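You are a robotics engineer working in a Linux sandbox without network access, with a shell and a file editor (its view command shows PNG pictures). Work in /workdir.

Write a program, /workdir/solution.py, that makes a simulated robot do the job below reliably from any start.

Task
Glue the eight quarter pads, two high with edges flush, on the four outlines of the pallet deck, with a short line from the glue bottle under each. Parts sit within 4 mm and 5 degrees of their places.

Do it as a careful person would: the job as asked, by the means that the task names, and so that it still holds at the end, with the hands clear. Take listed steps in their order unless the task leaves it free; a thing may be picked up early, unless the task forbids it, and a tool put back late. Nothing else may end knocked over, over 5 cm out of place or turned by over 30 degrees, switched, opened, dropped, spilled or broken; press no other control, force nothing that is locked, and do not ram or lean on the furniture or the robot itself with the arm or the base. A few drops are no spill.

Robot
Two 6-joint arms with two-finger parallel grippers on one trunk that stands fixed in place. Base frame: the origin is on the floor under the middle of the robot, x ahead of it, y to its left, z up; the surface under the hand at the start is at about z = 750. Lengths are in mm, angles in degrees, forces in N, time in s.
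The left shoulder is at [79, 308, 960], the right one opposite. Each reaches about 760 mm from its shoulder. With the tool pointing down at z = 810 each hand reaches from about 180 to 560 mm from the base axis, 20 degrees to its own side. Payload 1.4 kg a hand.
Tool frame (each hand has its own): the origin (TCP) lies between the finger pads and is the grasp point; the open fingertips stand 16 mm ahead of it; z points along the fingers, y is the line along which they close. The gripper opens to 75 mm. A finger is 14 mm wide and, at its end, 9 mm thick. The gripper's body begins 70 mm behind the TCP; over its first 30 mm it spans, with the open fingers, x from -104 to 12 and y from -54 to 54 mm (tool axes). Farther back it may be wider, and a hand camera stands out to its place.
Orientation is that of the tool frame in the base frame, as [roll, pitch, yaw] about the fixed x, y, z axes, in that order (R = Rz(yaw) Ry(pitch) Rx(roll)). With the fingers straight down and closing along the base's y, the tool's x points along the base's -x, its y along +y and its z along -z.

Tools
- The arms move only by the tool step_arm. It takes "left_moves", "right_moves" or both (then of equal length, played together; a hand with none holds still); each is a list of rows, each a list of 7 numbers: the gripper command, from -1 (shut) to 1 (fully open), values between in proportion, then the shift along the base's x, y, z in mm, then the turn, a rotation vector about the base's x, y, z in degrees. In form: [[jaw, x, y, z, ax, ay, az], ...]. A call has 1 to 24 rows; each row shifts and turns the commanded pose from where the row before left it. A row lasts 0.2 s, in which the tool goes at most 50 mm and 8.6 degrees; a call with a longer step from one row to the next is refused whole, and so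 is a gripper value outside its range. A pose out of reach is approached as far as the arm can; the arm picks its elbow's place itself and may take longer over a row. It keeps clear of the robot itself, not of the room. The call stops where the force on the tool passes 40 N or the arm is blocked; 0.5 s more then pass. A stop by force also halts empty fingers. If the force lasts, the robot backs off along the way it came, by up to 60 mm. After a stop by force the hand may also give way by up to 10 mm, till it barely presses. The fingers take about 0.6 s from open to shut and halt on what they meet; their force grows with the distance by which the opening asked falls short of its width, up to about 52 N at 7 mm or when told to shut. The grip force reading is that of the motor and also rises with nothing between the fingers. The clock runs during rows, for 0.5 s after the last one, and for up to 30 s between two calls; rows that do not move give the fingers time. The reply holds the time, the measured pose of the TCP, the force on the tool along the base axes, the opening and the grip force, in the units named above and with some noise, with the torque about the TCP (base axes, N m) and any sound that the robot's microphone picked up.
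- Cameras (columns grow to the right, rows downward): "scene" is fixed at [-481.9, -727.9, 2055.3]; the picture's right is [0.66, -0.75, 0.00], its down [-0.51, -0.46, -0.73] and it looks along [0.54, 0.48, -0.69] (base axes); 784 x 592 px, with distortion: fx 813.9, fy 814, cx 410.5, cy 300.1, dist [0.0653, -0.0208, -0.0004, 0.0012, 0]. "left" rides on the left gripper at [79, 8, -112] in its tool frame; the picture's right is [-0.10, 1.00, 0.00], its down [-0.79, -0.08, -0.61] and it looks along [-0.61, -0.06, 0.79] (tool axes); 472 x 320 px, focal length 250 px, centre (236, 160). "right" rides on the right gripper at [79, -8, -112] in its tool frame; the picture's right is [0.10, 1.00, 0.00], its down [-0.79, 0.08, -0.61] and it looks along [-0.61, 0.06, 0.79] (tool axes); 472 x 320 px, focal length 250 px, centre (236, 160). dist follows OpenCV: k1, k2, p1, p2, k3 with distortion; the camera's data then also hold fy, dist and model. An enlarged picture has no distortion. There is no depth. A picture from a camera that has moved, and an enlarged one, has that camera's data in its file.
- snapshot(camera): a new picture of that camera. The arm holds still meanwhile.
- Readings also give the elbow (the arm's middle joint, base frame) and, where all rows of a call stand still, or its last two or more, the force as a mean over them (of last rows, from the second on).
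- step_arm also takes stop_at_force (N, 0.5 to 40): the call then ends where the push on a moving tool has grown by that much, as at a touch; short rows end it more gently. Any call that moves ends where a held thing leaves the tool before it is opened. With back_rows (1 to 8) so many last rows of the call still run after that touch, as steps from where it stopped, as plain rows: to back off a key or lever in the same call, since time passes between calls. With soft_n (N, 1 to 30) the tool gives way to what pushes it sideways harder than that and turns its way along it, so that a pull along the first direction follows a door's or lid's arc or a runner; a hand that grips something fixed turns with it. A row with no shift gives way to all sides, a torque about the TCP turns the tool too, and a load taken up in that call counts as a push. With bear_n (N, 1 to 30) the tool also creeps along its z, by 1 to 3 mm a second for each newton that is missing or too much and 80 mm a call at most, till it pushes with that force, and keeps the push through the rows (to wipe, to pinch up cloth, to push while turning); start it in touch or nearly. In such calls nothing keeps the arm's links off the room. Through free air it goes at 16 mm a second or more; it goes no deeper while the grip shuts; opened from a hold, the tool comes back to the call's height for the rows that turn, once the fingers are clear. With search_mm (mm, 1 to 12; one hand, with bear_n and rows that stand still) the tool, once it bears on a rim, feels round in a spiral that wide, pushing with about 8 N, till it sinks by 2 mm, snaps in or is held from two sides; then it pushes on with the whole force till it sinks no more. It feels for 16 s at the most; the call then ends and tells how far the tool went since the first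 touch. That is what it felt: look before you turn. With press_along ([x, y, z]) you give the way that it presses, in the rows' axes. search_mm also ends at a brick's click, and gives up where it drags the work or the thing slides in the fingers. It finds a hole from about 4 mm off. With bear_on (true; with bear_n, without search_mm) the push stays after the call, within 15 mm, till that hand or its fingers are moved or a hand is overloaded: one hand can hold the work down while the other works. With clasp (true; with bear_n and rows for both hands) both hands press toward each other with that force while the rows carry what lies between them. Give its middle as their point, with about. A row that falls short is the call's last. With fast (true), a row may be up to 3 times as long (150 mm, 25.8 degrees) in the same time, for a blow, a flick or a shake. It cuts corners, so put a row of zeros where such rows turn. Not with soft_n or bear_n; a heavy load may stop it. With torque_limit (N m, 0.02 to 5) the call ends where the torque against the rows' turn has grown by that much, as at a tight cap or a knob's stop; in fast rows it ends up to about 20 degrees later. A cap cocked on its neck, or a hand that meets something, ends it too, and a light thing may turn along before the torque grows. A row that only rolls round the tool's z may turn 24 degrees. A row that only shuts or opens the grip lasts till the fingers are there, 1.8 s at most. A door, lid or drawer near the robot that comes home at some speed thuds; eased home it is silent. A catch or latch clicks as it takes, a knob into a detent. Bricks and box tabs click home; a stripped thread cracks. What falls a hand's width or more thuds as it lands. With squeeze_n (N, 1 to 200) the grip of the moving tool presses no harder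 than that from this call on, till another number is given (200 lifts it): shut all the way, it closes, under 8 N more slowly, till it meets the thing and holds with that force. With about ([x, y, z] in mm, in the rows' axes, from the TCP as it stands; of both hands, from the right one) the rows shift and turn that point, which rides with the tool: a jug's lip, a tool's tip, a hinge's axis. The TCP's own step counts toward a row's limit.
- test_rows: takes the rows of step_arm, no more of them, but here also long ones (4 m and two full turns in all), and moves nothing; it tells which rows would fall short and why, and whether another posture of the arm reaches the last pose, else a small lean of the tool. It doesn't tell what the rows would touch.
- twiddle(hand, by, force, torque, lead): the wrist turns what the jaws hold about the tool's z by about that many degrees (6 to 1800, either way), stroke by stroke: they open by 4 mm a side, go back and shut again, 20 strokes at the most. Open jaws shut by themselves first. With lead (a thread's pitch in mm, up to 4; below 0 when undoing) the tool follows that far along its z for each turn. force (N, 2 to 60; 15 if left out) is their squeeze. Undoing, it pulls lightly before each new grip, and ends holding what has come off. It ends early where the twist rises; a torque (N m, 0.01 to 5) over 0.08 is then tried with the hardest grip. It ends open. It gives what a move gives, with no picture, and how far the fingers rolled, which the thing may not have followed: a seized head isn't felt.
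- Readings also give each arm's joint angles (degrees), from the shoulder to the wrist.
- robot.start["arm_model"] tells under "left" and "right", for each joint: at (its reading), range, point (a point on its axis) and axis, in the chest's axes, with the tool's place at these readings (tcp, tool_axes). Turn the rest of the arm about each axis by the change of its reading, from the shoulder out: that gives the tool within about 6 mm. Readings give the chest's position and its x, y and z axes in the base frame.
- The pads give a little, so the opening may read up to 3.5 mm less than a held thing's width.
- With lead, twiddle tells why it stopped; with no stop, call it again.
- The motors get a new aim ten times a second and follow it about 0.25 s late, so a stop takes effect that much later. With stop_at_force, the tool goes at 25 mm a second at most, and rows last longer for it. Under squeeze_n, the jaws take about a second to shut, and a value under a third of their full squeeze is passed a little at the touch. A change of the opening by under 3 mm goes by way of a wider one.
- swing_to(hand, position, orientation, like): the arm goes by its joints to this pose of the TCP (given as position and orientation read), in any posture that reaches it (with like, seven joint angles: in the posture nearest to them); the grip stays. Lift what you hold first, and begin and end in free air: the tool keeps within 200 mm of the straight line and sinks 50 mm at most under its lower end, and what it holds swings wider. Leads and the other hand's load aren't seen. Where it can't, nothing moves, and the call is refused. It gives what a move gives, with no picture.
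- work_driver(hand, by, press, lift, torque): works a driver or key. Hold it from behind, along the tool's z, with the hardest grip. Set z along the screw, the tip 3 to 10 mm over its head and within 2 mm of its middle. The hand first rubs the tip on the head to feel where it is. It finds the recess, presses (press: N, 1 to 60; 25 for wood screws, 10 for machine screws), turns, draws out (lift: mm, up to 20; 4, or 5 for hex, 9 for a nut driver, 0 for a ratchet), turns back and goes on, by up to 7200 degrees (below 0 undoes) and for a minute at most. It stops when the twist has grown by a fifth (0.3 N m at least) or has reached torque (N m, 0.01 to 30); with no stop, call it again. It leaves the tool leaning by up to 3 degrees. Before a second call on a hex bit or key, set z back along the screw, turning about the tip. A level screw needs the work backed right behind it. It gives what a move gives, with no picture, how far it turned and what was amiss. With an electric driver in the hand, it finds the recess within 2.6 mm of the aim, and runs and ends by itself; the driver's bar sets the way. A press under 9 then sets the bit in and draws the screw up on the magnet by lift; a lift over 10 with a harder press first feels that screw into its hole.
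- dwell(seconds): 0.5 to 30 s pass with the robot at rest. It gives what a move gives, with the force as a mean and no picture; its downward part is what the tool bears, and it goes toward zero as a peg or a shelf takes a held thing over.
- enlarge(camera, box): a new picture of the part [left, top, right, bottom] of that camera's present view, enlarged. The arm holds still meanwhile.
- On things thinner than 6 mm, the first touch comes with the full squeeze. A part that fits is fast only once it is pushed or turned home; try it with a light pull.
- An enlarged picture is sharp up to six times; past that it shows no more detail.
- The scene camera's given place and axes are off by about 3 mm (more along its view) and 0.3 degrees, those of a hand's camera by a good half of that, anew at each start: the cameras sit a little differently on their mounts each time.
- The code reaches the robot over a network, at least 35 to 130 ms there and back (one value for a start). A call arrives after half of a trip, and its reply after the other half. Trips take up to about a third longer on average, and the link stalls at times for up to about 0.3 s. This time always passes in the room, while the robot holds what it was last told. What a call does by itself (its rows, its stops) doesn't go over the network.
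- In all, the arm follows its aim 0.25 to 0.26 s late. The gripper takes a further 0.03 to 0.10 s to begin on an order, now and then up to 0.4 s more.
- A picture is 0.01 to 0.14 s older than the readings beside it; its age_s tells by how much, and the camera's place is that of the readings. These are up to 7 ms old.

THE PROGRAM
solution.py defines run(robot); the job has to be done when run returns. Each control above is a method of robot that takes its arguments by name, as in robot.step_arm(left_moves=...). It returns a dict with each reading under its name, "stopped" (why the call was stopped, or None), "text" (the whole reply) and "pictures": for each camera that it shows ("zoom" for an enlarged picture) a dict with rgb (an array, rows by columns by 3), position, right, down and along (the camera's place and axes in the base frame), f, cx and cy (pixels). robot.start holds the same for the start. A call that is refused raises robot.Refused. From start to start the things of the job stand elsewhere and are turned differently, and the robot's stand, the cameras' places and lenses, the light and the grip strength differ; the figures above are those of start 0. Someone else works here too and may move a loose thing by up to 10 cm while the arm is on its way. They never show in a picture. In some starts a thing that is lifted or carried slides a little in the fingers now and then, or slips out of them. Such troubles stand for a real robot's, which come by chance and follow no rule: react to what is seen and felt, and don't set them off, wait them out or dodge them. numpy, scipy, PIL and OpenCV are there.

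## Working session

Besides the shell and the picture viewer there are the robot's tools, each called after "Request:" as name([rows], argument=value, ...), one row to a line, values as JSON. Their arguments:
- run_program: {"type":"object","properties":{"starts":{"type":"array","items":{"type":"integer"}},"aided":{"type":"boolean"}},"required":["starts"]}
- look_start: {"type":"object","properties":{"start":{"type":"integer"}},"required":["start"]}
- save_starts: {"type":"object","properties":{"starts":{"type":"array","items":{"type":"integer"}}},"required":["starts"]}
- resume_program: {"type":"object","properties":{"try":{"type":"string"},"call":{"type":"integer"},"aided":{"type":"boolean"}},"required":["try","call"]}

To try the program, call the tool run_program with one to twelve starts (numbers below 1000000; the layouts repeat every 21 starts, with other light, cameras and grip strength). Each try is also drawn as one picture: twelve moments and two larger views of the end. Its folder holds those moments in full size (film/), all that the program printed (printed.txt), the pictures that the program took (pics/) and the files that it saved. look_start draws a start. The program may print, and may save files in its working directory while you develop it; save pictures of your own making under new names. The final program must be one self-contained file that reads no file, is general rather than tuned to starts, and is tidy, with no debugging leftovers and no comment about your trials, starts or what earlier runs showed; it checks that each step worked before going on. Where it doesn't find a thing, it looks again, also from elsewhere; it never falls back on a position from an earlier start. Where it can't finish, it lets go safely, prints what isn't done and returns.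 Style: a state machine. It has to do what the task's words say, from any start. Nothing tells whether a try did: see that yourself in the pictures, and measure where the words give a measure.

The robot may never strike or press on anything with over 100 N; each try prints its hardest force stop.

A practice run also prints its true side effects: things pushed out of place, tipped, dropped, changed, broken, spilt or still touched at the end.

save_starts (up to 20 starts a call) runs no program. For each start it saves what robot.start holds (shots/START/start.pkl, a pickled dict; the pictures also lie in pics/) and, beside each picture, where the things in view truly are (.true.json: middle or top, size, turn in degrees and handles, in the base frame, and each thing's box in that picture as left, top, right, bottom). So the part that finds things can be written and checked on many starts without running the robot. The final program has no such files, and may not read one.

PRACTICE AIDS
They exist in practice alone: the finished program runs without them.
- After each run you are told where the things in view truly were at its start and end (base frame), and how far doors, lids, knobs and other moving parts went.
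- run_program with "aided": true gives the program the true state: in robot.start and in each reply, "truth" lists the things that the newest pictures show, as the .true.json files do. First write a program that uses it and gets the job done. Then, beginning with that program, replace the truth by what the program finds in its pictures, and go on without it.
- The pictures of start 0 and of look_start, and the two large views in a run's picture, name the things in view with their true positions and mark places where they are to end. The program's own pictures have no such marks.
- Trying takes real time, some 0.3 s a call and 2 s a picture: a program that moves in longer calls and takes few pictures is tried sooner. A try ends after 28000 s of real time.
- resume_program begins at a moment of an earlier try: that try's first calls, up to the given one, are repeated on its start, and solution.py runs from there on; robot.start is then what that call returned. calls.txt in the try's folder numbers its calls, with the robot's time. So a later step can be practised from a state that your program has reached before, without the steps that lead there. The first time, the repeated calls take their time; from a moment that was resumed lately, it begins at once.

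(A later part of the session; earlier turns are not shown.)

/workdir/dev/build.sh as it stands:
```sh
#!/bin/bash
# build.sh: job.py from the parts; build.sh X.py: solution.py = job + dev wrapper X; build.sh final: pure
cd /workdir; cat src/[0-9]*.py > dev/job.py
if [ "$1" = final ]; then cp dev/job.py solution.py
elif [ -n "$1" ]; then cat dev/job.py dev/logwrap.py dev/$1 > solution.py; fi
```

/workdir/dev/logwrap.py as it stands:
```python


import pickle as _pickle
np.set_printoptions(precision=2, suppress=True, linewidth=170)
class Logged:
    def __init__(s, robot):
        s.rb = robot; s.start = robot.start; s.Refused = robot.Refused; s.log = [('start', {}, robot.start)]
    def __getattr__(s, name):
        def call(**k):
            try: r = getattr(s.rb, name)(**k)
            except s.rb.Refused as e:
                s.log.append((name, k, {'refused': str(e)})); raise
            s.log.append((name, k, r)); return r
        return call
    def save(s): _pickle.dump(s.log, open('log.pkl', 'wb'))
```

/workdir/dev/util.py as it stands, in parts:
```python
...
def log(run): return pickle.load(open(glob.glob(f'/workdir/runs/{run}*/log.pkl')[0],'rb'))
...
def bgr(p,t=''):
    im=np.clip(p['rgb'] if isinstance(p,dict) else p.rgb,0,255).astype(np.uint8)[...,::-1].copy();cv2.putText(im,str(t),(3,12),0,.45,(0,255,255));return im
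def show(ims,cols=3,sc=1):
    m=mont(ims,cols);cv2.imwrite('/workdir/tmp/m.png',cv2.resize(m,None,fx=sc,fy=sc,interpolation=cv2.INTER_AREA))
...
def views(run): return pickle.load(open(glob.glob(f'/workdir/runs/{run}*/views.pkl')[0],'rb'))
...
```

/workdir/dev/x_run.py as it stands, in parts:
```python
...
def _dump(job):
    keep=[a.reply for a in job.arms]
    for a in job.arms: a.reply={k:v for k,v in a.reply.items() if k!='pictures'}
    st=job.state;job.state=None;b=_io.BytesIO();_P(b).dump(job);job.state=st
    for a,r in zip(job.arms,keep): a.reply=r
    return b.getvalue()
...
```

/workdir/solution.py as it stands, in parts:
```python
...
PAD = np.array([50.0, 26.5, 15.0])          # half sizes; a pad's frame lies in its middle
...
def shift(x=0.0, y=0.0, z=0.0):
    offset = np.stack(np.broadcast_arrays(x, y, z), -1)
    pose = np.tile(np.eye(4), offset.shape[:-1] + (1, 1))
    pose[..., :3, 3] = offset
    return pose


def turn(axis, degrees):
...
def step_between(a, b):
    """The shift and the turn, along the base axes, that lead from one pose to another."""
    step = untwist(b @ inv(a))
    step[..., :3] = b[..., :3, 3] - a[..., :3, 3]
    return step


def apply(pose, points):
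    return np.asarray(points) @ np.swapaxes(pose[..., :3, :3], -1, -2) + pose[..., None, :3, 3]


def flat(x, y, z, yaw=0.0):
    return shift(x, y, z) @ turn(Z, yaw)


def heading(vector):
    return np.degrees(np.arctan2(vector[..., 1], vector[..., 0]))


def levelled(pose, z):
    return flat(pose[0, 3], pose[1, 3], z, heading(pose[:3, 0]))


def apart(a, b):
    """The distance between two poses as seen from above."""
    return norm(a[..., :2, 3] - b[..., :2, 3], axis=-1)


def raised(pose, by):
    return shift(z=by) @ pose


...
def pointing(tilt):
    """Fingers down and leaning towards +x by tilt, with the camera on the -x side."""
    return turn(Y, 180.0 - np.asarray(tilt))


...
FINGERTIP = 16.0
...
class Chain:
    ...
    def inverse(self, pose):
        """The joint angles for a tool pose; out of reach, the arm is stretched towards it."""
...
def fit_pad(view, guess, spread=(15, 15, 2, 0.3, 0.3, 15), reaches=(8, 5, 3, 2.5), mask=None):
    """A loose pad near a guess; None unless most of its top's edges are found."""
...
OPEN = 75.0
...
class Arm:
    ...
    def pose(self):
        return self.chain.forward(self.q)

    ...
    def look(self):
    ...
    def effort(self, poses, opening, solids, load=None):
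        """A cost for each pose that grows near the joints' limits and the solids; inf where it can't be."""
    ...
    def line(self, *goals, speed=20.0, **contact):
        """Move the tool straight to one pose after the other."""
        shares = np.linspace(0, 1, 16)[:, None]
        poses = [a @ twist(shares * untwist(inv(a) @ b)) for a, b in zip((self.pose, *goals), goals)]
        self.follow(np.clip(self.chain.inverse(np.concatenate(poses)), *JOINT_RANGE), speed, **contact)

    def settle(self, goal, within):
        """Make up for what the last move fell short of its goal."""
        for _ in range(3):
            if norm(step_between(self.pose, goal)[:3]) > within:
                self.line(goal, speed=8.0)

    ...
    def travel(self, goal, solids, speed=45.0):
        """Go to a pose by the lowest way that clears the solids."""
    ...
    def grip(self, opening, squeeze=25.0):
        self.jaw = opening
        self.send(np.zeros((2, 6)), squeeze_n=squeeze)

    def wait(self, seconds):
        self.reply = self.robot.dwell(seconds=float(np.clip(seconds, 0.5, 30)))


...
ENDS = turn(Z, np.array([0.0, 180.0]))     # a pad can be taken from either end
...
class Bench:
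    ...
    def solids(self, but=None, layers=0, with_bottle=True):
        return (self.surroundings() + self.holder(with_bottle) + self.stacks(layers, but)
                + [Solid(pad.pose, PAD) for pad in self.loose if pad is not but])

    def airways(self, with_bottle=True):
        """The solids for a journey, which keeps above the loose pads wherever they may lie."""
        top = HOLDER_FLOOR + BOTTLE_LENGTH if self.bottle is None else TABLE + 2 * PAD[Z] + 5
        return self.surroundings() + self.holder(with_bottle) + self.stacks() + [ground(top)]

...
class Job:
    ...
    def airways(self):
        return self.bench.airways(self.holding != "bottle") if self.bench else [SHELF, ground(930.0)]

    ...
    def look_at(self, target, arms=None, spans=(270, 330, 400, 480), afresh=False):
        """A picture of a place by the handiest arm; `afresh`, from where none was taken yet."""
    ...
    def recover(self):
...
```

View /workdir/tmp/m.png

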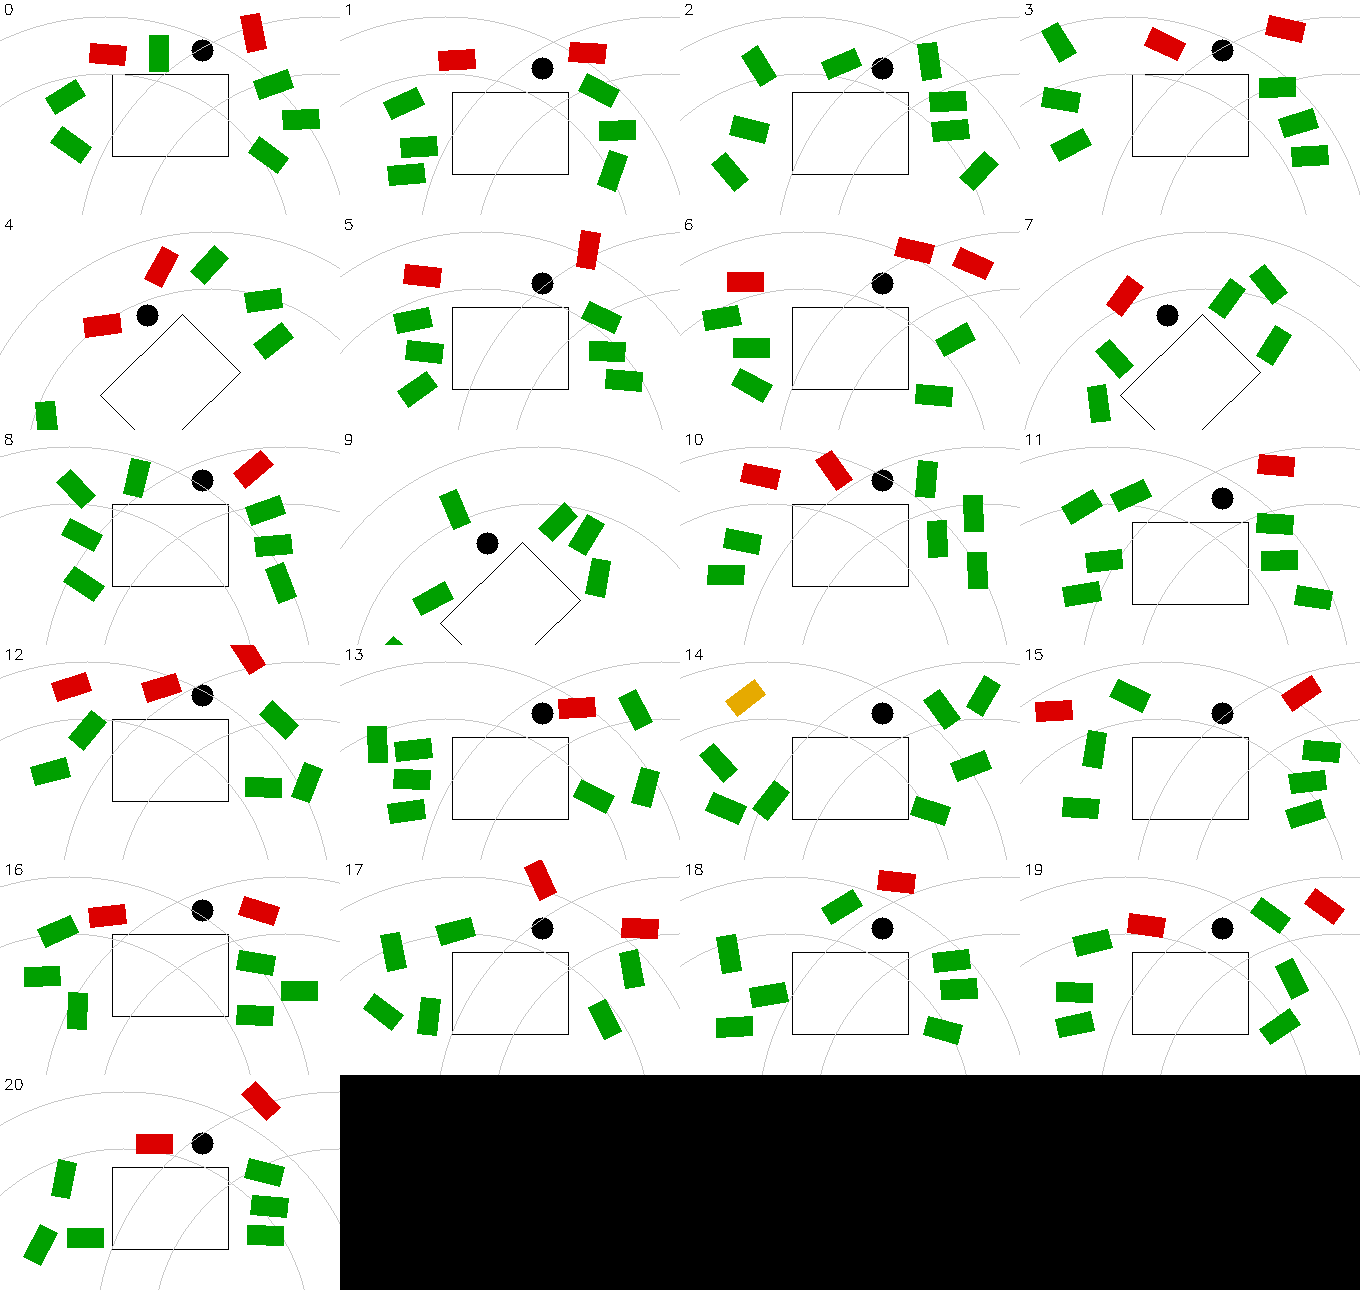

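```bash
cd /workdir/dev; grep -n "pick\|trouble\|set_down" ../runs/015_start1/trace.txt | cut -c1-150 | head -40; cat > t1.py <<'EOF'
from util import *
L=log('015');VS=views('015');ks=[k for k in VS if k>int(sys.argv[1])][:12]
show([cv2.resize(bgr(L[i][2]['pictures'][VS[i]['hand']],i),None,fx=.72,fy=.72) for i in ks],4)
EOF
```

```text
23: 182.1 #102 == pick right [ 527. -133.] grip [ -0.   0.  -6.   0. -20.   0.] -> 1 14
58: 271.9 #190 == pick right [ 301. -170.] grip [-0.  0. -6.  0.  0.  0.] -> 3 3
75: 325.0 #233 == pick left [495. 411.] grip [-0.  0. -6.  0.  0.  0.] -> 0 3
109: 452.0 #330 == pick left [374. 371.] grip [-0.  0. -6.  0.  0.  0.] -> 2 18
126: 498.0 #362 == pick left [615. 263.] grip [ -0.   0. -12.  15.  -0.  -0.] -> [463. 364.] 47
127: 513.1 #371 !! trouble the fingers shut to 56 mm, not on the pad
129: 517.9 #374 == pick right [ 629. -104.] grip [ -0.   0. -12. -15.  10.   1.] -> [ 308. -135.] 80
130: 534.2 #383 !! trouble the fingers don't get down beside the pad
132: 538.7 #386 == pick left [616. 263.] grip [ -0.   0. -12.  15.  -0.  -0.] -> [463. 364.] 87
133: 557.6 #396 !! trouble the fingers shut to 57 mm, not on the pad
135: 563.1 #399 == pick right [ 633. -101.] grip [ -0.   0. -12. -15.  10.   1.] -> [ 308. -135.] 121
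136: 580.4 #408 !! trouble the fingers don't get down beside the pad
138: 585.9 #411 == pick left [619. 262.] grip [ -0.   0. -12.  15.  -0.  -0.] -> [463. 364.] 128
139: 585.9 #411 !! trouble no free way for the right arm
141: 589.8 #414 !! trouble the right arm stopped short: stopped in row 4 (right hand): the force on the tool passed its limit at 40 N (the readings ar
143: 594.9 #417 == pick left [619. 262.] grip [ -0.   0. -12.  15.  -0.  -0.] -> [463. 364.] 128
144: 594.9 #417 !! trouble no free way for the right arm
146: 600.4 #420 == pick left [619. 262.] grip [ -0.   0. -12.  15.  -0.  -0.] -> [463. 364.] 128
147: 600.4 #420 !! trouble no free way for the right arm
149: 605.8 #423 == pick left [619. 262.] grip [ -0.   0. -12.  15.  -0.  -0.] -> [463. 364.] 128
150: 609.5 #424 !! trouble the right arm stopped short: out of reach
152: 613.6 #427 == pick left [619. 262.] grip [ -0.   0. -12.  15.  -0.  -0.] -> [463. 364.] 128
153: 626.9 #434 !! trouble the fingers shut to 56 mm, not on the pad
155: 631.4 #437 == pick right [637. -99.] grip [ -0.   0. -12. -15.  10.   1.] -> [ 308. -135.] 162
156: 659.0 #451 !! trouble the fingers shut to 29 mm, not on the pad
172: 755.3 #507 == pick left [299. 406.] grip [-0.  0. -6.  0.  0.  0.] -> 2 1
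213: 862.0 #608 == pick right [ 412. -184.] grip [ -0.   0.  -6.   0. -10.   0.] -> 3 6
214: 893.0 #623 !! trouble the fingers shut to 30 mm, not on the pad
216: 897.8 #626 == pick right [ 415. -185.] grip [ -0.   0.  -6.   0. -10.   0.] -> 3 46
```

```bash
cd /workdir; cat > dev/x_far.py <<'EOF'

def _truth(near):
    T=[x for x in _RB.log[-1][2].get('truth',[]) if x['name']=='quarter pad']
    if not T: return None
    x=min(T,key=lambda x:norm(np.array(x['centre'][:2])-near[:2,3]));return np.array([*x['centre'],x['yaw'],x['tilt']])
def see(j,pad,arm):
    v=j.look_at(raised(pad.pose,PAD[Z]),[arm]);t=_truth(pad.pose)
    f=fit_pad(v,flat(*(t[:2]+j.off),765,t[3]),reaches=(20,12,8,5,3,2.5))
    if f: pad.pose=levelled(f.pose,765)
    else: pad.pose=flat(*(t[:2]+j.off),765,t[3])
    out=pad.pose[:3,3]-arm.chain.stand[:3,3]
    if pad.pose[:3,Y]@out<0: pad.pose=pad.pose@ENDS[1]
    return t
def stroke(j,pad,arm,name,local,dz,tilt,jaw,move,force=0,spin=0,align=False):
    t0=see(j,pad,arm);P=pad.pose
    tip=apply(P,[(*local,PAD[Z]+dz)])[0];out=heading(P[:3,Y]) if align else heading(tip-arm.chain.stand[:3,3])
    a=flat(*tip,out)@pointing(tilt)@turn(Z,spin)@shift(z=-FINGERTIP)
    path=[P@flat(move[0]*u,move[1]*u,0,move[2]*u)@inv(P)@a for u in (.33,.66,1)]
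    q=arm.chain.inverse(np.array([a,path[-1]]))
    if not np.isfinite(arm.effort(np.array([a,path[-1]]),jaw,j.bench.solids(but=pad)).max()): print(name,'infeasible',q.round());return
    arm.jaw=jaw;arm.travel(raised(a,32),j.airways());arm.settle(raised(a,32),2.5)
    pr=dict(push=(0,0,-force),at=(0,0,FINGERTIP))
    arm.line(a,speed=8,**pr);b=arm.pose;f0=arm.reply[arm.hand+'_force'];arm.look()
    arm.line(*path,speed=6,**pr);c=arm.pose;f1=arm.reply[arm.hand+'_force'];arm.look();tm=_truth(P)
    arm.line(raised(arm.pose,40));arm.jaw=OPEN
    t1=see(j,pad,arm)
    d=t1-t0;tips=(c@shift(z=16))[:3,3]-(b@shift(z=16))[:3,3]
    print(name,'j3',q[:,2].round(),'start err',step_between(a,b)[:3].round(1),'tip went',(tips@P[:3,:3]).round(),round(step_between(b,c)[5]),'| pad went',(d[:3]@P[:3,:3]).round(),(d[3]+90)%180-90,'tilt',tm is not None and tm[4],t1[4],'F',f0,f1)
def rolled(j,pad,arm,th):
    t0=see(j,pad,arm);P=pad.pose;s=np.radians(th);vt=(17*np.sin(s)-45)*np.tan(s)-1.0
    best=None
    for e in (0,1):
        g=P@shift(0,0,2)@turn(X,th)@ENDS[e]@pointing(0);g=g@shift(z=vt+17*np.cos(s)-16)
        c=arm.effort(g[None],72,j.bench.solids(but=pad))[0]
        if best is None or c<best[0]: best=(c,g)
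    c,g=best
    if not np.isfinite(c): print('roll',th,'infeasible');return
    arm.jaw=72;up=g@shift(z=-45);arm.travel(up,j.airways());arm.settle(up,2.5);arm.look();arm.line(g,speed=10);arm.settle(g,2.5);e=step_between(g,arm.pose);arm.look()
    arm.grip(0,30.);w=arm.opening;arm.look();t1=_truth(P)
    arm.line(g@shift(z=-50));arm.look();t2=_truth(P);arm.wait(4);arm.look();t3=_truth(P);w2=arm.opening
    arm.line(raised(g,1),speed=8);arm.grip(72);arm.line(up);t4=see(j,pad,arm)
    print('roll',th,'j3',arm.chain.inverse(g)[2].round(),'err',e.round(1),'w',w,w2,t0,t1,t2,t3,t4)
def main(j):
    while j.state!=j.plan: j.state=j.state()
    b=j.bench;j.plan_mark=1;_ST[len(_RB.log)-1]=('plan',_dump(j));print('mark',len(_RB.log)-1)
    j.off=np.zeros(2)
    def near(p): return min(b.arms,key=lambda a:apart(a.chain.stand,p.pose))
    def ang(p): return abs((heading(p.pose[:3,3]-near(p).chain.stand[:3,3])-heading(p.pose[:3,0])+90)%180-90)
    cross=sorted([p for p in b.loose if ang(p)>50],key=lambda p:-apart(near(p).chain.stand,p.pose))
    print([(p.pose[:2,3].round(),round(ang(p))) for p in cross])
    def attempt(f,*a,**k):
        try: f(j,*a,**k)
        except Trouble as e: print('trouble',e);j.recover()
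    p=cross[0];attempt(stroke,p,near(p),'hook48 mid',(0,26.5+26),-10,48,0,(0,-45,0))
    attempt(stroke,p,near(p),'drag2 in',(0,12),3,42,45,(0,-30,0),3,align=True)
    p=cross[1];attempt(stroke,p,near(p),'drag2 side',(0,0),3,42,45,(30,0,0),3,align=True)
    attempt(stroke,p,near(p),'drag2 twist',(0,0),3,42,55,(0,0,25),3,align=True)
    attempt(stroke,p,near(p),'drag1 in',(0,14),3,42,0,(0,-30,0),3)
    attempt(stroke,p,near(p),'hook40 end',(36,26.5+24),-10,40,0,(0,-50,0))
    mid=[p for p in cross if 380<apart(near(p).chain.stand,p.pose)<545]
    for th,p in zip((10,15,18),mid*3): attempt(rolled,p,near(p),th)
EOF
dev/build.sh x_run.py; cat dev/x_far.py >> solution.py; python3 -c "import solution"
```

```text
(no output)
```

Request:
run_program(starts=[15,6], aided=true)

```text
start 15: the program ran to its end; ended at 254 s after 150 calls; force stops 1, the hardest at 40 N; side effects: none; picture: runs/020_start15/film.png
truly, at the start (base frame, mm): quarter pad middle [315.0, -100.0, 765.0], turned -73.0 degrees; quarter pad middle [332.0, 525.0, 765.0], turned -94.0 degrees; quarter pad middle [404.0, -106.0, 765.0], turned -83.0 degrees; quarter pad middle [602.0, 599.0, 765.0], turned -87.0 degrees; quarter pad middle [489.0, -144.0, 765.0], turned -95.0 degrees; quarter pad middle [495.0, 486.0, 765.0], turned -9.0 degrees; quarter pad middle [650.0, -89.0, 765.0], turned 124.0 degrees; quarter pad middle [644.0, 388.0, 765.0], turned -116.0 degrees; corner protector middle [445.0, -352.0, 830.0], turned 10.0 degrees; pallet deck middle [415.0, 220.0, 765.0], turned -90.0 degrees; short wall middle [314.0, 755.0, 808.0], turned -90.0 degrees; short wall middle [347.0, 755.0, 808.0], turned -90.0 degrees; white divider middle [380.0, 755.0,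 800.0], turned -90.0 degrees; long wall middle [413.0, 755.0, 808.0], turned -90.0 degrees; long wall middle [446.0, 755.0, 808.0], turned -90.0 degrees; corner protector middle [622.0, -416.0, 830.0], turned 29.0 degrees
truly, at the end (base frame, mm): quarter pad middle [339.0, -92.0, 776.0], turned -81.0 degrees; quarter pad middle [332.0, 525.0, 765.0], turned -94.0 degrees; quarter pad middle [392.0, -105.0, 765.0], turned -95.0 degrees; quarter pad middle [557.0, 602.0, 765.0], turned -88.0 degrees; quarter pad middle [481.0, -142.0, 765.0], turned -95.0 degrees; quarter pad middle [495.0, 486.0, 765.0], turned -9.0 degrees; quarter pad middle [658.0, -88.0, 765.0], turned 124.0 degrees; quarter pad middle [644.0, 388.0, 765.0], turned -116.0 degrees; corner protector middle [445.0, -352.0, 830.0], turned 10.0 degrees; corner protector middle [622.0, -416.0, 830.0], turned 29.0 degrees; foam-tipped glue bottle middle [595.0, 130.0, 839.0], turned -90.0 degrees; white divider middle [380.0, 755.0, 800.0], turned -90.0 degrees; long wall middle [413.0, 755.0, 808.0], turned -90.0 degrees; skew-cut single-ply offcut middle [572.0, -542.0, 925.0], turned 51.0 degrees; long wall middle [446.0, 755.0, 808.0], turned -90.0 degrees; pallet deck middle [415.0, 220.0, 765.0], turned -90.0 degrees
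mark 59
[(array([659., -89.]), 76), (array([606., 596.]), 64), (array([648., 386.]), 55), (array([ 498., -143.]), 65), (array([ 406., -108.]), 68), (array([ 318., -101.]), 69)]
hook48 mid infeasible [[21. 74. 44. 14. 90.  0.]
 [20. 61. 71.  1. 89. -0.]]
drag2 in j3 [53. 69.] start err [-7.4 -2.8  0.9] tip went [  0. -14.   4.] 1 | pad went [4. 7. 0.] 0.0 tilt 21.0 0.0 F [-4.7, -1.6, 6.0] [4.1, 1.5, 3.2]
drag2 side infeasible [[-33.  64.  56.  22.  70. -24.]
 [-30.  60.  65.  17.  72. -22.]]
drag2 twist infeasible [[-33.  64.  57.  22.  70. -24.]
 [-29.  60.  65.  13.  89.  -2.]]
drag1 in j3 [59. 72.] start err [ 0.7 -1.5  5.9] tip went [ -0. -20.   0.] -1 | pad went [-4. -8.  0.] -1.0 tilt 0.0 0.0 F [1.5, -0.4, 8.2] [7.4, 2.6, 1.0]
hook40 end j3 [45. 72.] start err [1.1 1.7 2.2] tip went [ -1. -41.   2.] 0 | pad went [ -0. -37.   0.] 0.0 tilt 0.0 0.0 F [-1.1, -0.9, 1.7] [9.8, 3.0, -0.8]
roll 10 j3 83.0 err [ 0.6 -0.7  3.1 -0.3 -0.1 -0. ] w 55.7 55.0 [ 489. -144.  765.  -95.    0.] [ 489. -144.  765.  -95.    0.] [ 478. -144.  803.  -96.    1.] [ 478. -144.  804.  -96.    1.] [ 490. -143.  765.  -95.    0.]
trouble the right arm was stopped: stopped in row 7 (right hand): the force on the tool passed its limit at 40 N (the readings are from after the stop); the commanded pose is now the measured one
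roll 18 j3 94.0 err [ 6.5  1.9  4.8  0.1 -1.5  0.1] w 57.5 56.6 [ 490. -143.  765.  -95.    0.] [ 482. -143.  765.  -95.    1.] [ 456. -144.  801.  -95.    2.] [ 456. -143.  801.  -95.    2.] [ 481. -142.  765.  -95.    0.]
cpu 17 time 254

start 6: the program ran to its end; ended at 272 s after 161 calls; force stops 0; side effects: none; picture: runs/020_start6/film.png
truly, at the start (base frame, mm): quarter pad middle [283.0, -62.0, 765.0], turned -94.0 degrees; quarter pad middle [312.0, 444.0, 765.0], turned -119.0 degrees; quarter pad middle [438.0, -122.0, 765.0], turned -61.0 degrees; quarter pad middle [414.0, 444.0, 765.0], turned -90.0 degrees; quarter pad middle [649.0, -170.0, 765.0], turned 66.0 degrees; quarter pad middle [498.0, 528.0, 765.0], turned -80.0 degrees; quarter pad middle [686.0, -8.0, 765.0], turned -103.0 degrees; quarter pad middle [599.0, 462.0, 765.0], turned -89.0 degrees; short wall middle [314.0, 705.0, 808.0], turned -90.0 degrees; short wall middle [347.0, 705.0, 808.0], turned -90.0 degrees; white divider middle [380.0, 705.0, 800.0], turned -90.0 degrees; long wall middle [413.0, 705.0, 808.0], turned -90.0 degrees; long wall middle [446.0, 705.0, 808.0], turned -90.0 degrees; corner protector middle [445.0, -402.0, 830.0], turned 10.0 degrees; corner post middle [545.0, 640.0, 821.0], turned 180.0 degrees; pallet deck middle [415.0, 170.0, 765.0], turned -90.0 degrees
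truly, at the end (base frame, mm): quarter pad middle [283.0, -62.0, 765.0], turned -94.0 degrees; quarter pad middle [312.0, 444.0, 765.0], turned -119.0 degrees; quarter pad middle [437.0, -122.0, 765.0], turned -61.0 degrees; quarter pad middle [420.0, 442.0, 765.0], turned -90.0 degrees; quarter pad middle [623.0, -162.0, 765.0], turned 59.0 degrees; quarter pad middle [497.0, 526.0, 765.0], turned -81.0 degrees; quarter pad middle [686.0, -8.0, 765.0], turned -103.0 degrees; quarter pad middle [599.0, 462.0, 765.0], turned -89.0 degrees; corner post middle [545.0, 640.0, 821.0], turned 180.0 degrees; long wall middle [413.0, 705.0, 808.0], turned -90.0 degrees; long wall middle [446.0, 705.0, 808.0], turned -90.0 degrees; white divider middle [380.0, 705.0, 800.0], turned -90.0 degrees; short wall middle [347.0, 705.0, 808.0], turned -90.0 degrees; short wall middle [314.0, 705.0, 808.0], turned -90.0 degrees; corner post middle [545.0, 700.0, 821.0], turned 90.0 degrees; corner post middle [555.0, 750.0, 821.0], turned 0.0 degrees
mark 54
[(array([684., -18.]), 51), (array([ 643., -181.]), 53), (array([604., 454.]), 74), (array([504., 521.]), 73), (array([ 435., -129.]), 86), (array([419., 437.]), 68)]
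hook48 mid infeasible [[22. 84. 26. 24. 90.  1.]
 [24. 79. 35. 19. 91.  2.]]
drag2 in infeasible [[ 29.  80.  26.  42. 116.  35.]
 [ 31.  80.  26.  43. 117.  37.]]
drag2 side j3 [64. 74.] start err [-4.4 -0.1  1.7] tip went [16.  3.  1.] 1 | pad went [9. 5. 0.] 0.0 tilt 0.0 0.0 F [1.2, 0.9, 6.7] [3.4, 2.7, 1.6]
drag2 twist j3 [65. 77.] start err [-8.3 -0.2  1.6] tip went [-4. 11. -0.] 24 | pad went [-4.  4.  0.] 1.0 tilt 0.0 0.0 F [-3.5, -1.8, 6.3] [3.4, 1.2, 2.6]
drag1 in j3 [71. 82.] start err [-5.9 -1.2  1.3] tip went [ -1. -16.   1.] -1 | pad went [-3. -6.  0.] -1.0 tilt 0.0 0.0 F [-1.0, 0.4, 6.4] [5.7, 0.3, 1.1]
hook40 end j3 [64. 83.] start err [-2.3 -1.   0.6] tip went [ -4. -38.   6.] -1 | pad went [  2. -30.   0.] -7.0 tilt 0.0 0.0 F [-0.7, -0.9, 1.7] [5.3, 0.0, -0.3]
roll 10 j3 82.0 err [-1.3  0.5 -0.3  0.1  0.3  0. ] w 55.0 55.3 [498. 528. 765. -80.   0.] [495. 528. 765. -81.   0.] [488. 525. 812. -81.   0.] [488. 525. 813. -81.   0.] [497. 526. 765. -81.   0.]
roll 15 j3 113.0 err [ 1.5  0.6  0.8  0.1 -0.1 -0.3] w 56.1 56.1 [ 438. -122.  765.  -61.    0.] [ 439. -121.  765.  -61.    0.] [ 423. -128.  811.  -60.    0.] [ 423. -129.  811.  -60.    0.] [ 437. -122.  765.  -61.    0.]
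roll 18 j3 128.0 err [ 0.1  1.5  0.5  0.   0.2 -0. ] w 55.8 55.8 [414. 444. 765. -90.   0.] [418. 444. 765. -90.   0.] [391. 439. 806. -90.   2.] [391. 439. 806. -90.   2.] [420. 442. 765. -90.   0.]
cpu 16 time 272
```

```bash
cd /workdir; wc -l src/*; cat src/10_base.py
```

```text
  235 src/10_base.py
  341 src/20_vision.py
  243 src/30_arm.py
  385 src/40_plan.py
  441 src/50_job.py
 1645 total
"""Glue eight quarter pads, two high and flush, on the four outlines of the pallet deck.

The job is a state machine (class Job, at the end). Lengths are in mm and angles in degrees.
Poses are 4 x 4 matrices in the base frame; most helpers also take stacks of them.
"""
import re
from collections import namedtuple
from dataclasses import dataclass
from itertools import product

import cv2
import numpy as np
from numpy.linalg import inv, norm
from scipy.ndimage import map_coordinates
from scipy.optimize import least_squares, linear_sum_assignment
from scipy.spatial.transform import Rotation

# ------------------------------------------------------------------------------------ the things

TABLE = 750.0
PAD = np.array([50.0, 26.5, 15.0])          # half sizes; a pad's frame lies in its middle
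DECK = np.array([150.0, 100.0, 7.5])        # half sizes; the deck's frame lies on its top
DECK_TOP = 773.0
OUTLINES = [(x, y) for y in (61.5, -61.5) for x in (-88.0, 88.0)]
OUTLINE = (51.5, 28.0)                      # half sizes, to the middle of the printed line
BOTTLE_RADIUS = 21.0                        # the bottle's frame lies at its tip, which points down
BOTTLE_LENGTH = 142.0
LABEL = (78.0, 128.0)                       # the black band, measured from the tip
HOLDER_FLOOR, HOLDER_RIM = 768.0, 821.0
BENCH = ((-425.0, 470.0), (-150.0, 380.0))  # the free work top round the deck, in the deck's frame


class Trouble(Exception):
    """A step didn't work as it should."""


# -------------------------------------------------------------------------------------- geometry

X, Y, Z = 0, 1, 2


def shift(x=0.0, y=0.0, z=0.0):
    offset = np.stack(np.broadcast_arrays(x, y, z), -1)
    pose = np.tile(np.eye(4), offset.shape[:-1] + (1, 1))
    pose[..., :3, 3] = offset
    return pose


def turn(axis, degrees):
    angle = np.radians(degrees)
    pose = np.tile(np.eye(4), np.shape(angle) + (1, 1))
    i, j = (axis + 1) % 3, (axis + 2) % 3
    pose[..., i, i] = pose[..., j, j] = np.cos(angle)
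    pose[..., j, i], pose[..., i, j] = np.sin(angle), -np.sin(angle)
    return pose


def twist(step):
    """The pose for a shift and a rotation vector (six numbers)."""
    step = np.asarray(step, float)
    pose = shift(*step[..., :3].T)
    pose[..., :3, :3] = Rotation.from_rotvec(step[..., 3:], degrees=True).as_matrix()
    return pose


def untwist(pose):
    rotation = Rotation.from_matrix(pose[..., :3, :3]).as_rotvec(degrees=True)
    return np.concatenate([pose[..., :3, 3], rotation], -1)


def step_between(a, b):
    """The shift and the turn, along the base axes, that lead from one pose to another."""
    step = untwist(b @ inv(a))
    step[..., :3] = b[..., :3, 3] - a[..., :3, 3]
    return step


def apply(pose, points):
    return np.asarray(points) @ np.swapaxes(pose[..., :3, :3], -1, -2) + pose[..., None, :3, 3]


def flat(x, y, z, yaw=0.0):
    return shift(x, y, z) @ turn(Z, yaw)


def heading(vector):
    return np.degrees(np.arctan2(vector[..., 1], vector[..., 0]))


def levelled(pose, z):
    return flat(pose[0, 3], pose[1, 3], z, heading(pose[:3, 0]))


def apart(a, b):
    """The distance between two poses as seen from above."""
    return norm(a[..., :2, 3] - b[..., :2, 3], axis=-1)


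def raised(pose, by):
    return shift(z=by) @ pose


def combinations(*values):
    return np.array(list(product(*values)), float).T


def pointing(tilt):
    """Fingers down and leaning towards +x by tilt, with the camera on the -x side."""
    return turn(Y, 180.0 - np.asarray(tilt))


# An upright solid in its own frame: a box of half sizes `half`, its sides rounded out by `radius`.
Solid = namedtuple("Solid", "pose half radius", defaults=(0.0,))


def block(frame, xs, ys, zs):
    low, high = np.array([xs, ys, zs], float).T
    return Solid(frame @ shift(*(low + high) / 2), (high - low) / 2)


def column(place, radius, bottom, top):
    middle = shift(place[0, 3], place[1, 3], (bottom + top) / 2)
    return Solid(middle, np.array([0.0, 0.0, (top - bottom) / 2]), radius)


def distance(points, solids):
    """The signed distance from each point to the nearest of the solids."""
    def outside(a, b):
        return np.hypot(np.maximum(a, 0), np.maximum(b, 0)) + np.minimum(np.maximum(a, b), 0)

    nearest = np.full(points.shape[:-1], np.inf)
    for pose, half, radius in solids:
        d = np.abs((points - pose[:3, 3]) @ pose[:3, :3]) - half
        nearest = np.minimum(nearest, outside(outside(d[..., 0], d[..., 1]) - radius, d[..., 2]))
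    return nearest


def rim(half, spacing, gap=0.0):
    """Points along the sides of a rectangle at z = 0, and their outward normals."""
    points, normals = [], []
    for axis, sign in product((X, Y), (-1, 1)):
        length = half[1 - axis] - gap
        for along in np.linspace(-length, length, int(2 * length / spacing) + 1):
            normals.append(sign * np.eye(3)[axis])
            points.append(normals[-1] * half[axis] + np.eye(3)[1 - axis] * along)
    return np.array(points), np.array(normals)


# ------------------------------------------------------------------------------------ kinematics

UPPER_ARM, FOREARM, FOREARM_BEND = 264.0, np.hypot(245, 60), np.degrees(np.arctan2(60, 245))
WRIST_TO_TCP = shift(44.0, 0.0, 166.3)
LONGEST_SPAN = 513.5        # from shoulder to forearm's end; the elbow is never quite straight
JOINT_RANGE = np.array([[-148, -88, FOREARM_BEND + 12, -86, 3, -117], [173, 118, 173, 86, 177, 117]])
JOINT_STIFFNESS = np.array([80, 80, 80, 10, 10, 10.0])      # N m per radian
JOINT_FRICTION = np.array([0.24, 0.72, 0.52, 0.46, 0.28, 0.38])   # as a lag in degrees
FINGERTIP = 16.0
SHELF = block(np.eye(4), (-78, 163), (-431, 431), (802, 864))    # the robot's own shoulder plate


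def finger(sign, opening):
    """The corners of one finger's cross-sections, in the tool frame."""
    sections = ((FINGERTIP, -7, 7, 9), (0, -12, 7, 9), (-22, -32, 9, 13), (-46, -56, 11, 20), (-70, -80, 12, 27))
    return np.array([(x, sign * (opening / 2 + y), z)
                     for z, back, front, thick in sections for x in (back, front) for y in (0, thick)])


class Chain:
    """The kinematics of one arm (side 1: left, -1: right), whose stand may be a little off."""

    def __init__(self, side, stand_error=np.zeros(6)):
        self.side = side
        self.stand = shift(60.0, 300.0 * side, 960.0) @ twist(stand_error)

    def links(self, q):
        """The frames of shoulder, elbow, forearm's end, wrist and tool."""
        q = np.moveaxis(np.asarray(q), -1, 0)
        shoulder = self.stand @ turn(Z, -self.side * q[0]) @ shift(20.0)
        elbow = shoulder @ turn(Y, q[1]) @ shift(z=UPPER_ARM)
        forearm = elbow @ turn(Y, q[2] - 90) @ shift(245.0, 0.0, 60.0)
        wrist = forearm @ turn(Y, q[3] - 90) @ shift(z=-74.0)
        hand = wrist @ turn(X, self.side * (q[4] - 90)) @ turn(Z, self.side * q[5]) @ turn(Y, 180.0)
        return shoulder, elbow, forearm, wrist, hand @ WRIST_TO_TCP

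    def forward(self, q):
        return self.links(q)[-1]

    def inverse(self, pose):
        """The joint angles for a tool pose; out of reach, the arm is stretched towards it."""
        def corner(a, b, opposite):
            return np.degrees(np.arccos(np.clip((a * a + b * b - opposite ** 2) / (2 * a * b), -1, 1)))

        hand = inv(self.stand) @ pose @ inv(WRIST_TO_TCP)
        wrist = hand[..., :3, 3]
        swing = heading(wrist)
        r = turn(Z, -swing) @ hand @ turn(Y, 180.0)
        pitch = np.arctan2(r[..., 0, 2], r[..., 2, 2])
        lean = -np.degrees(np.arcsin(np.clip(r[..., 1, 2], -1, 1)))
        spin = np.degrees(np.arctan2(r[..., 1, 0], r[..., 1, 1]))
        out = norm(wrist[..., :2], axis=-1) - 20 + 74 * np.sin(pitch)
        up = wrist[..., 2] + 74 * np.cos(pitch)
        span = np.minimum(np.hypot(out, up), LONGEST_SPAN)
        shoulder = np.degrees(np.arctan2(out, up)) - corner(UPPER_ARM, span, FOREARM)
        elbow = 180 - corner(UPPER_ARM, FOREARM, span) + FOREARM_BEND
        nod = np.degrees(pitch) - shoulder - elbow + 180
        return np.stack([-self.side * swing, shoulder, elbow, nod, 90 + self.side * lean, self.side * spin], -1)

    def weight_moments(self, q):
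        """How hard the arm's own weight bears on each joint, in rough units."""
        frames = self.links(q)
        r = [(frame[..., :3, 3] * frames[0][..., :3, 0]).sum(-1) / 100 for frame in frames]
        masses = [((r[0] + r[1]) / 2, 1.4), ((r[1] + r[2]) / 2, 1.0), (r[3], 0.8), ((r[3] + r[4]) / 2, 0.7)]
        moments = [sum((at - r[j]) * mass for at, mass in masses[j:]) for j in range(3)]
        sideways = 0.6 * self.side * (frames[4][..., :3, 2] * frames[0][..., :3, 1]).sum(-1)
        return np.stack([0 * sideways, *moments, sideways, 0 * sideways], -1)

    def give(self, q, force, point):
        """How far the joints give way when the hand exerts a force at a point of the tool frame."""
        places = apply(self.forward(q[:, None] + np.vstack([np.zeros(6), 0.01 * np.eye(6)])), [point])[:, :, 0]
        levers = (places[:, 1:] - places[:, :1]) / np.radians(0.01) / 1000
        return np.degrees(levers @ np.asarray(force, float) / JOINT_STIFFNESS)

    def clearance(self, q, opening, solids, load=None):
        """The gap between the solids and balls that cover the arm, its hand and what that holds."""
        shoulder, elbow, forearm, wrist, tool = self.links(q)
        hand = [(*point, 1.5) for sign in (-1, 1) for point in finger(sign, opening)]
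        hand += [(x, y, -87, 21) for x in (-88, -60, -32, -4) for y in (-45, -15, 15, 45)]
        hand += [(-44, 0, -128, 42), (-44, 0, -166, 42), (40, 0, -115, 16), (84, 0, -119, 29)]
        hand = np.array(hand, float) if load is None else np.vstack([hand, load])
        centres = np.concatenate([apply(tool, hand[:, :3]), apply(wrist, [(55, 0, 0)]), apply(elbow, [(0, 0, 0)]),
                                  apply(forearm, [(0, 0, 0), (-70, 0, 0), (-140, 0, 0)])], -2)
        upper_arm = np.linspace(raised(shoulder, -90.0)[..., :3, 3], elbow[..., :3, 3], 8, axis=-2)
        camera_gap = norm(upper_arm - apply(tool, [(84, 0, -119)]), axis=-1).min(-1) - 104
        return np.minimum((distance(centres, solids) - np.r_[hand[:, 3], 44, 50, 45, 40, 40]).min(-1), camera_gap)
```

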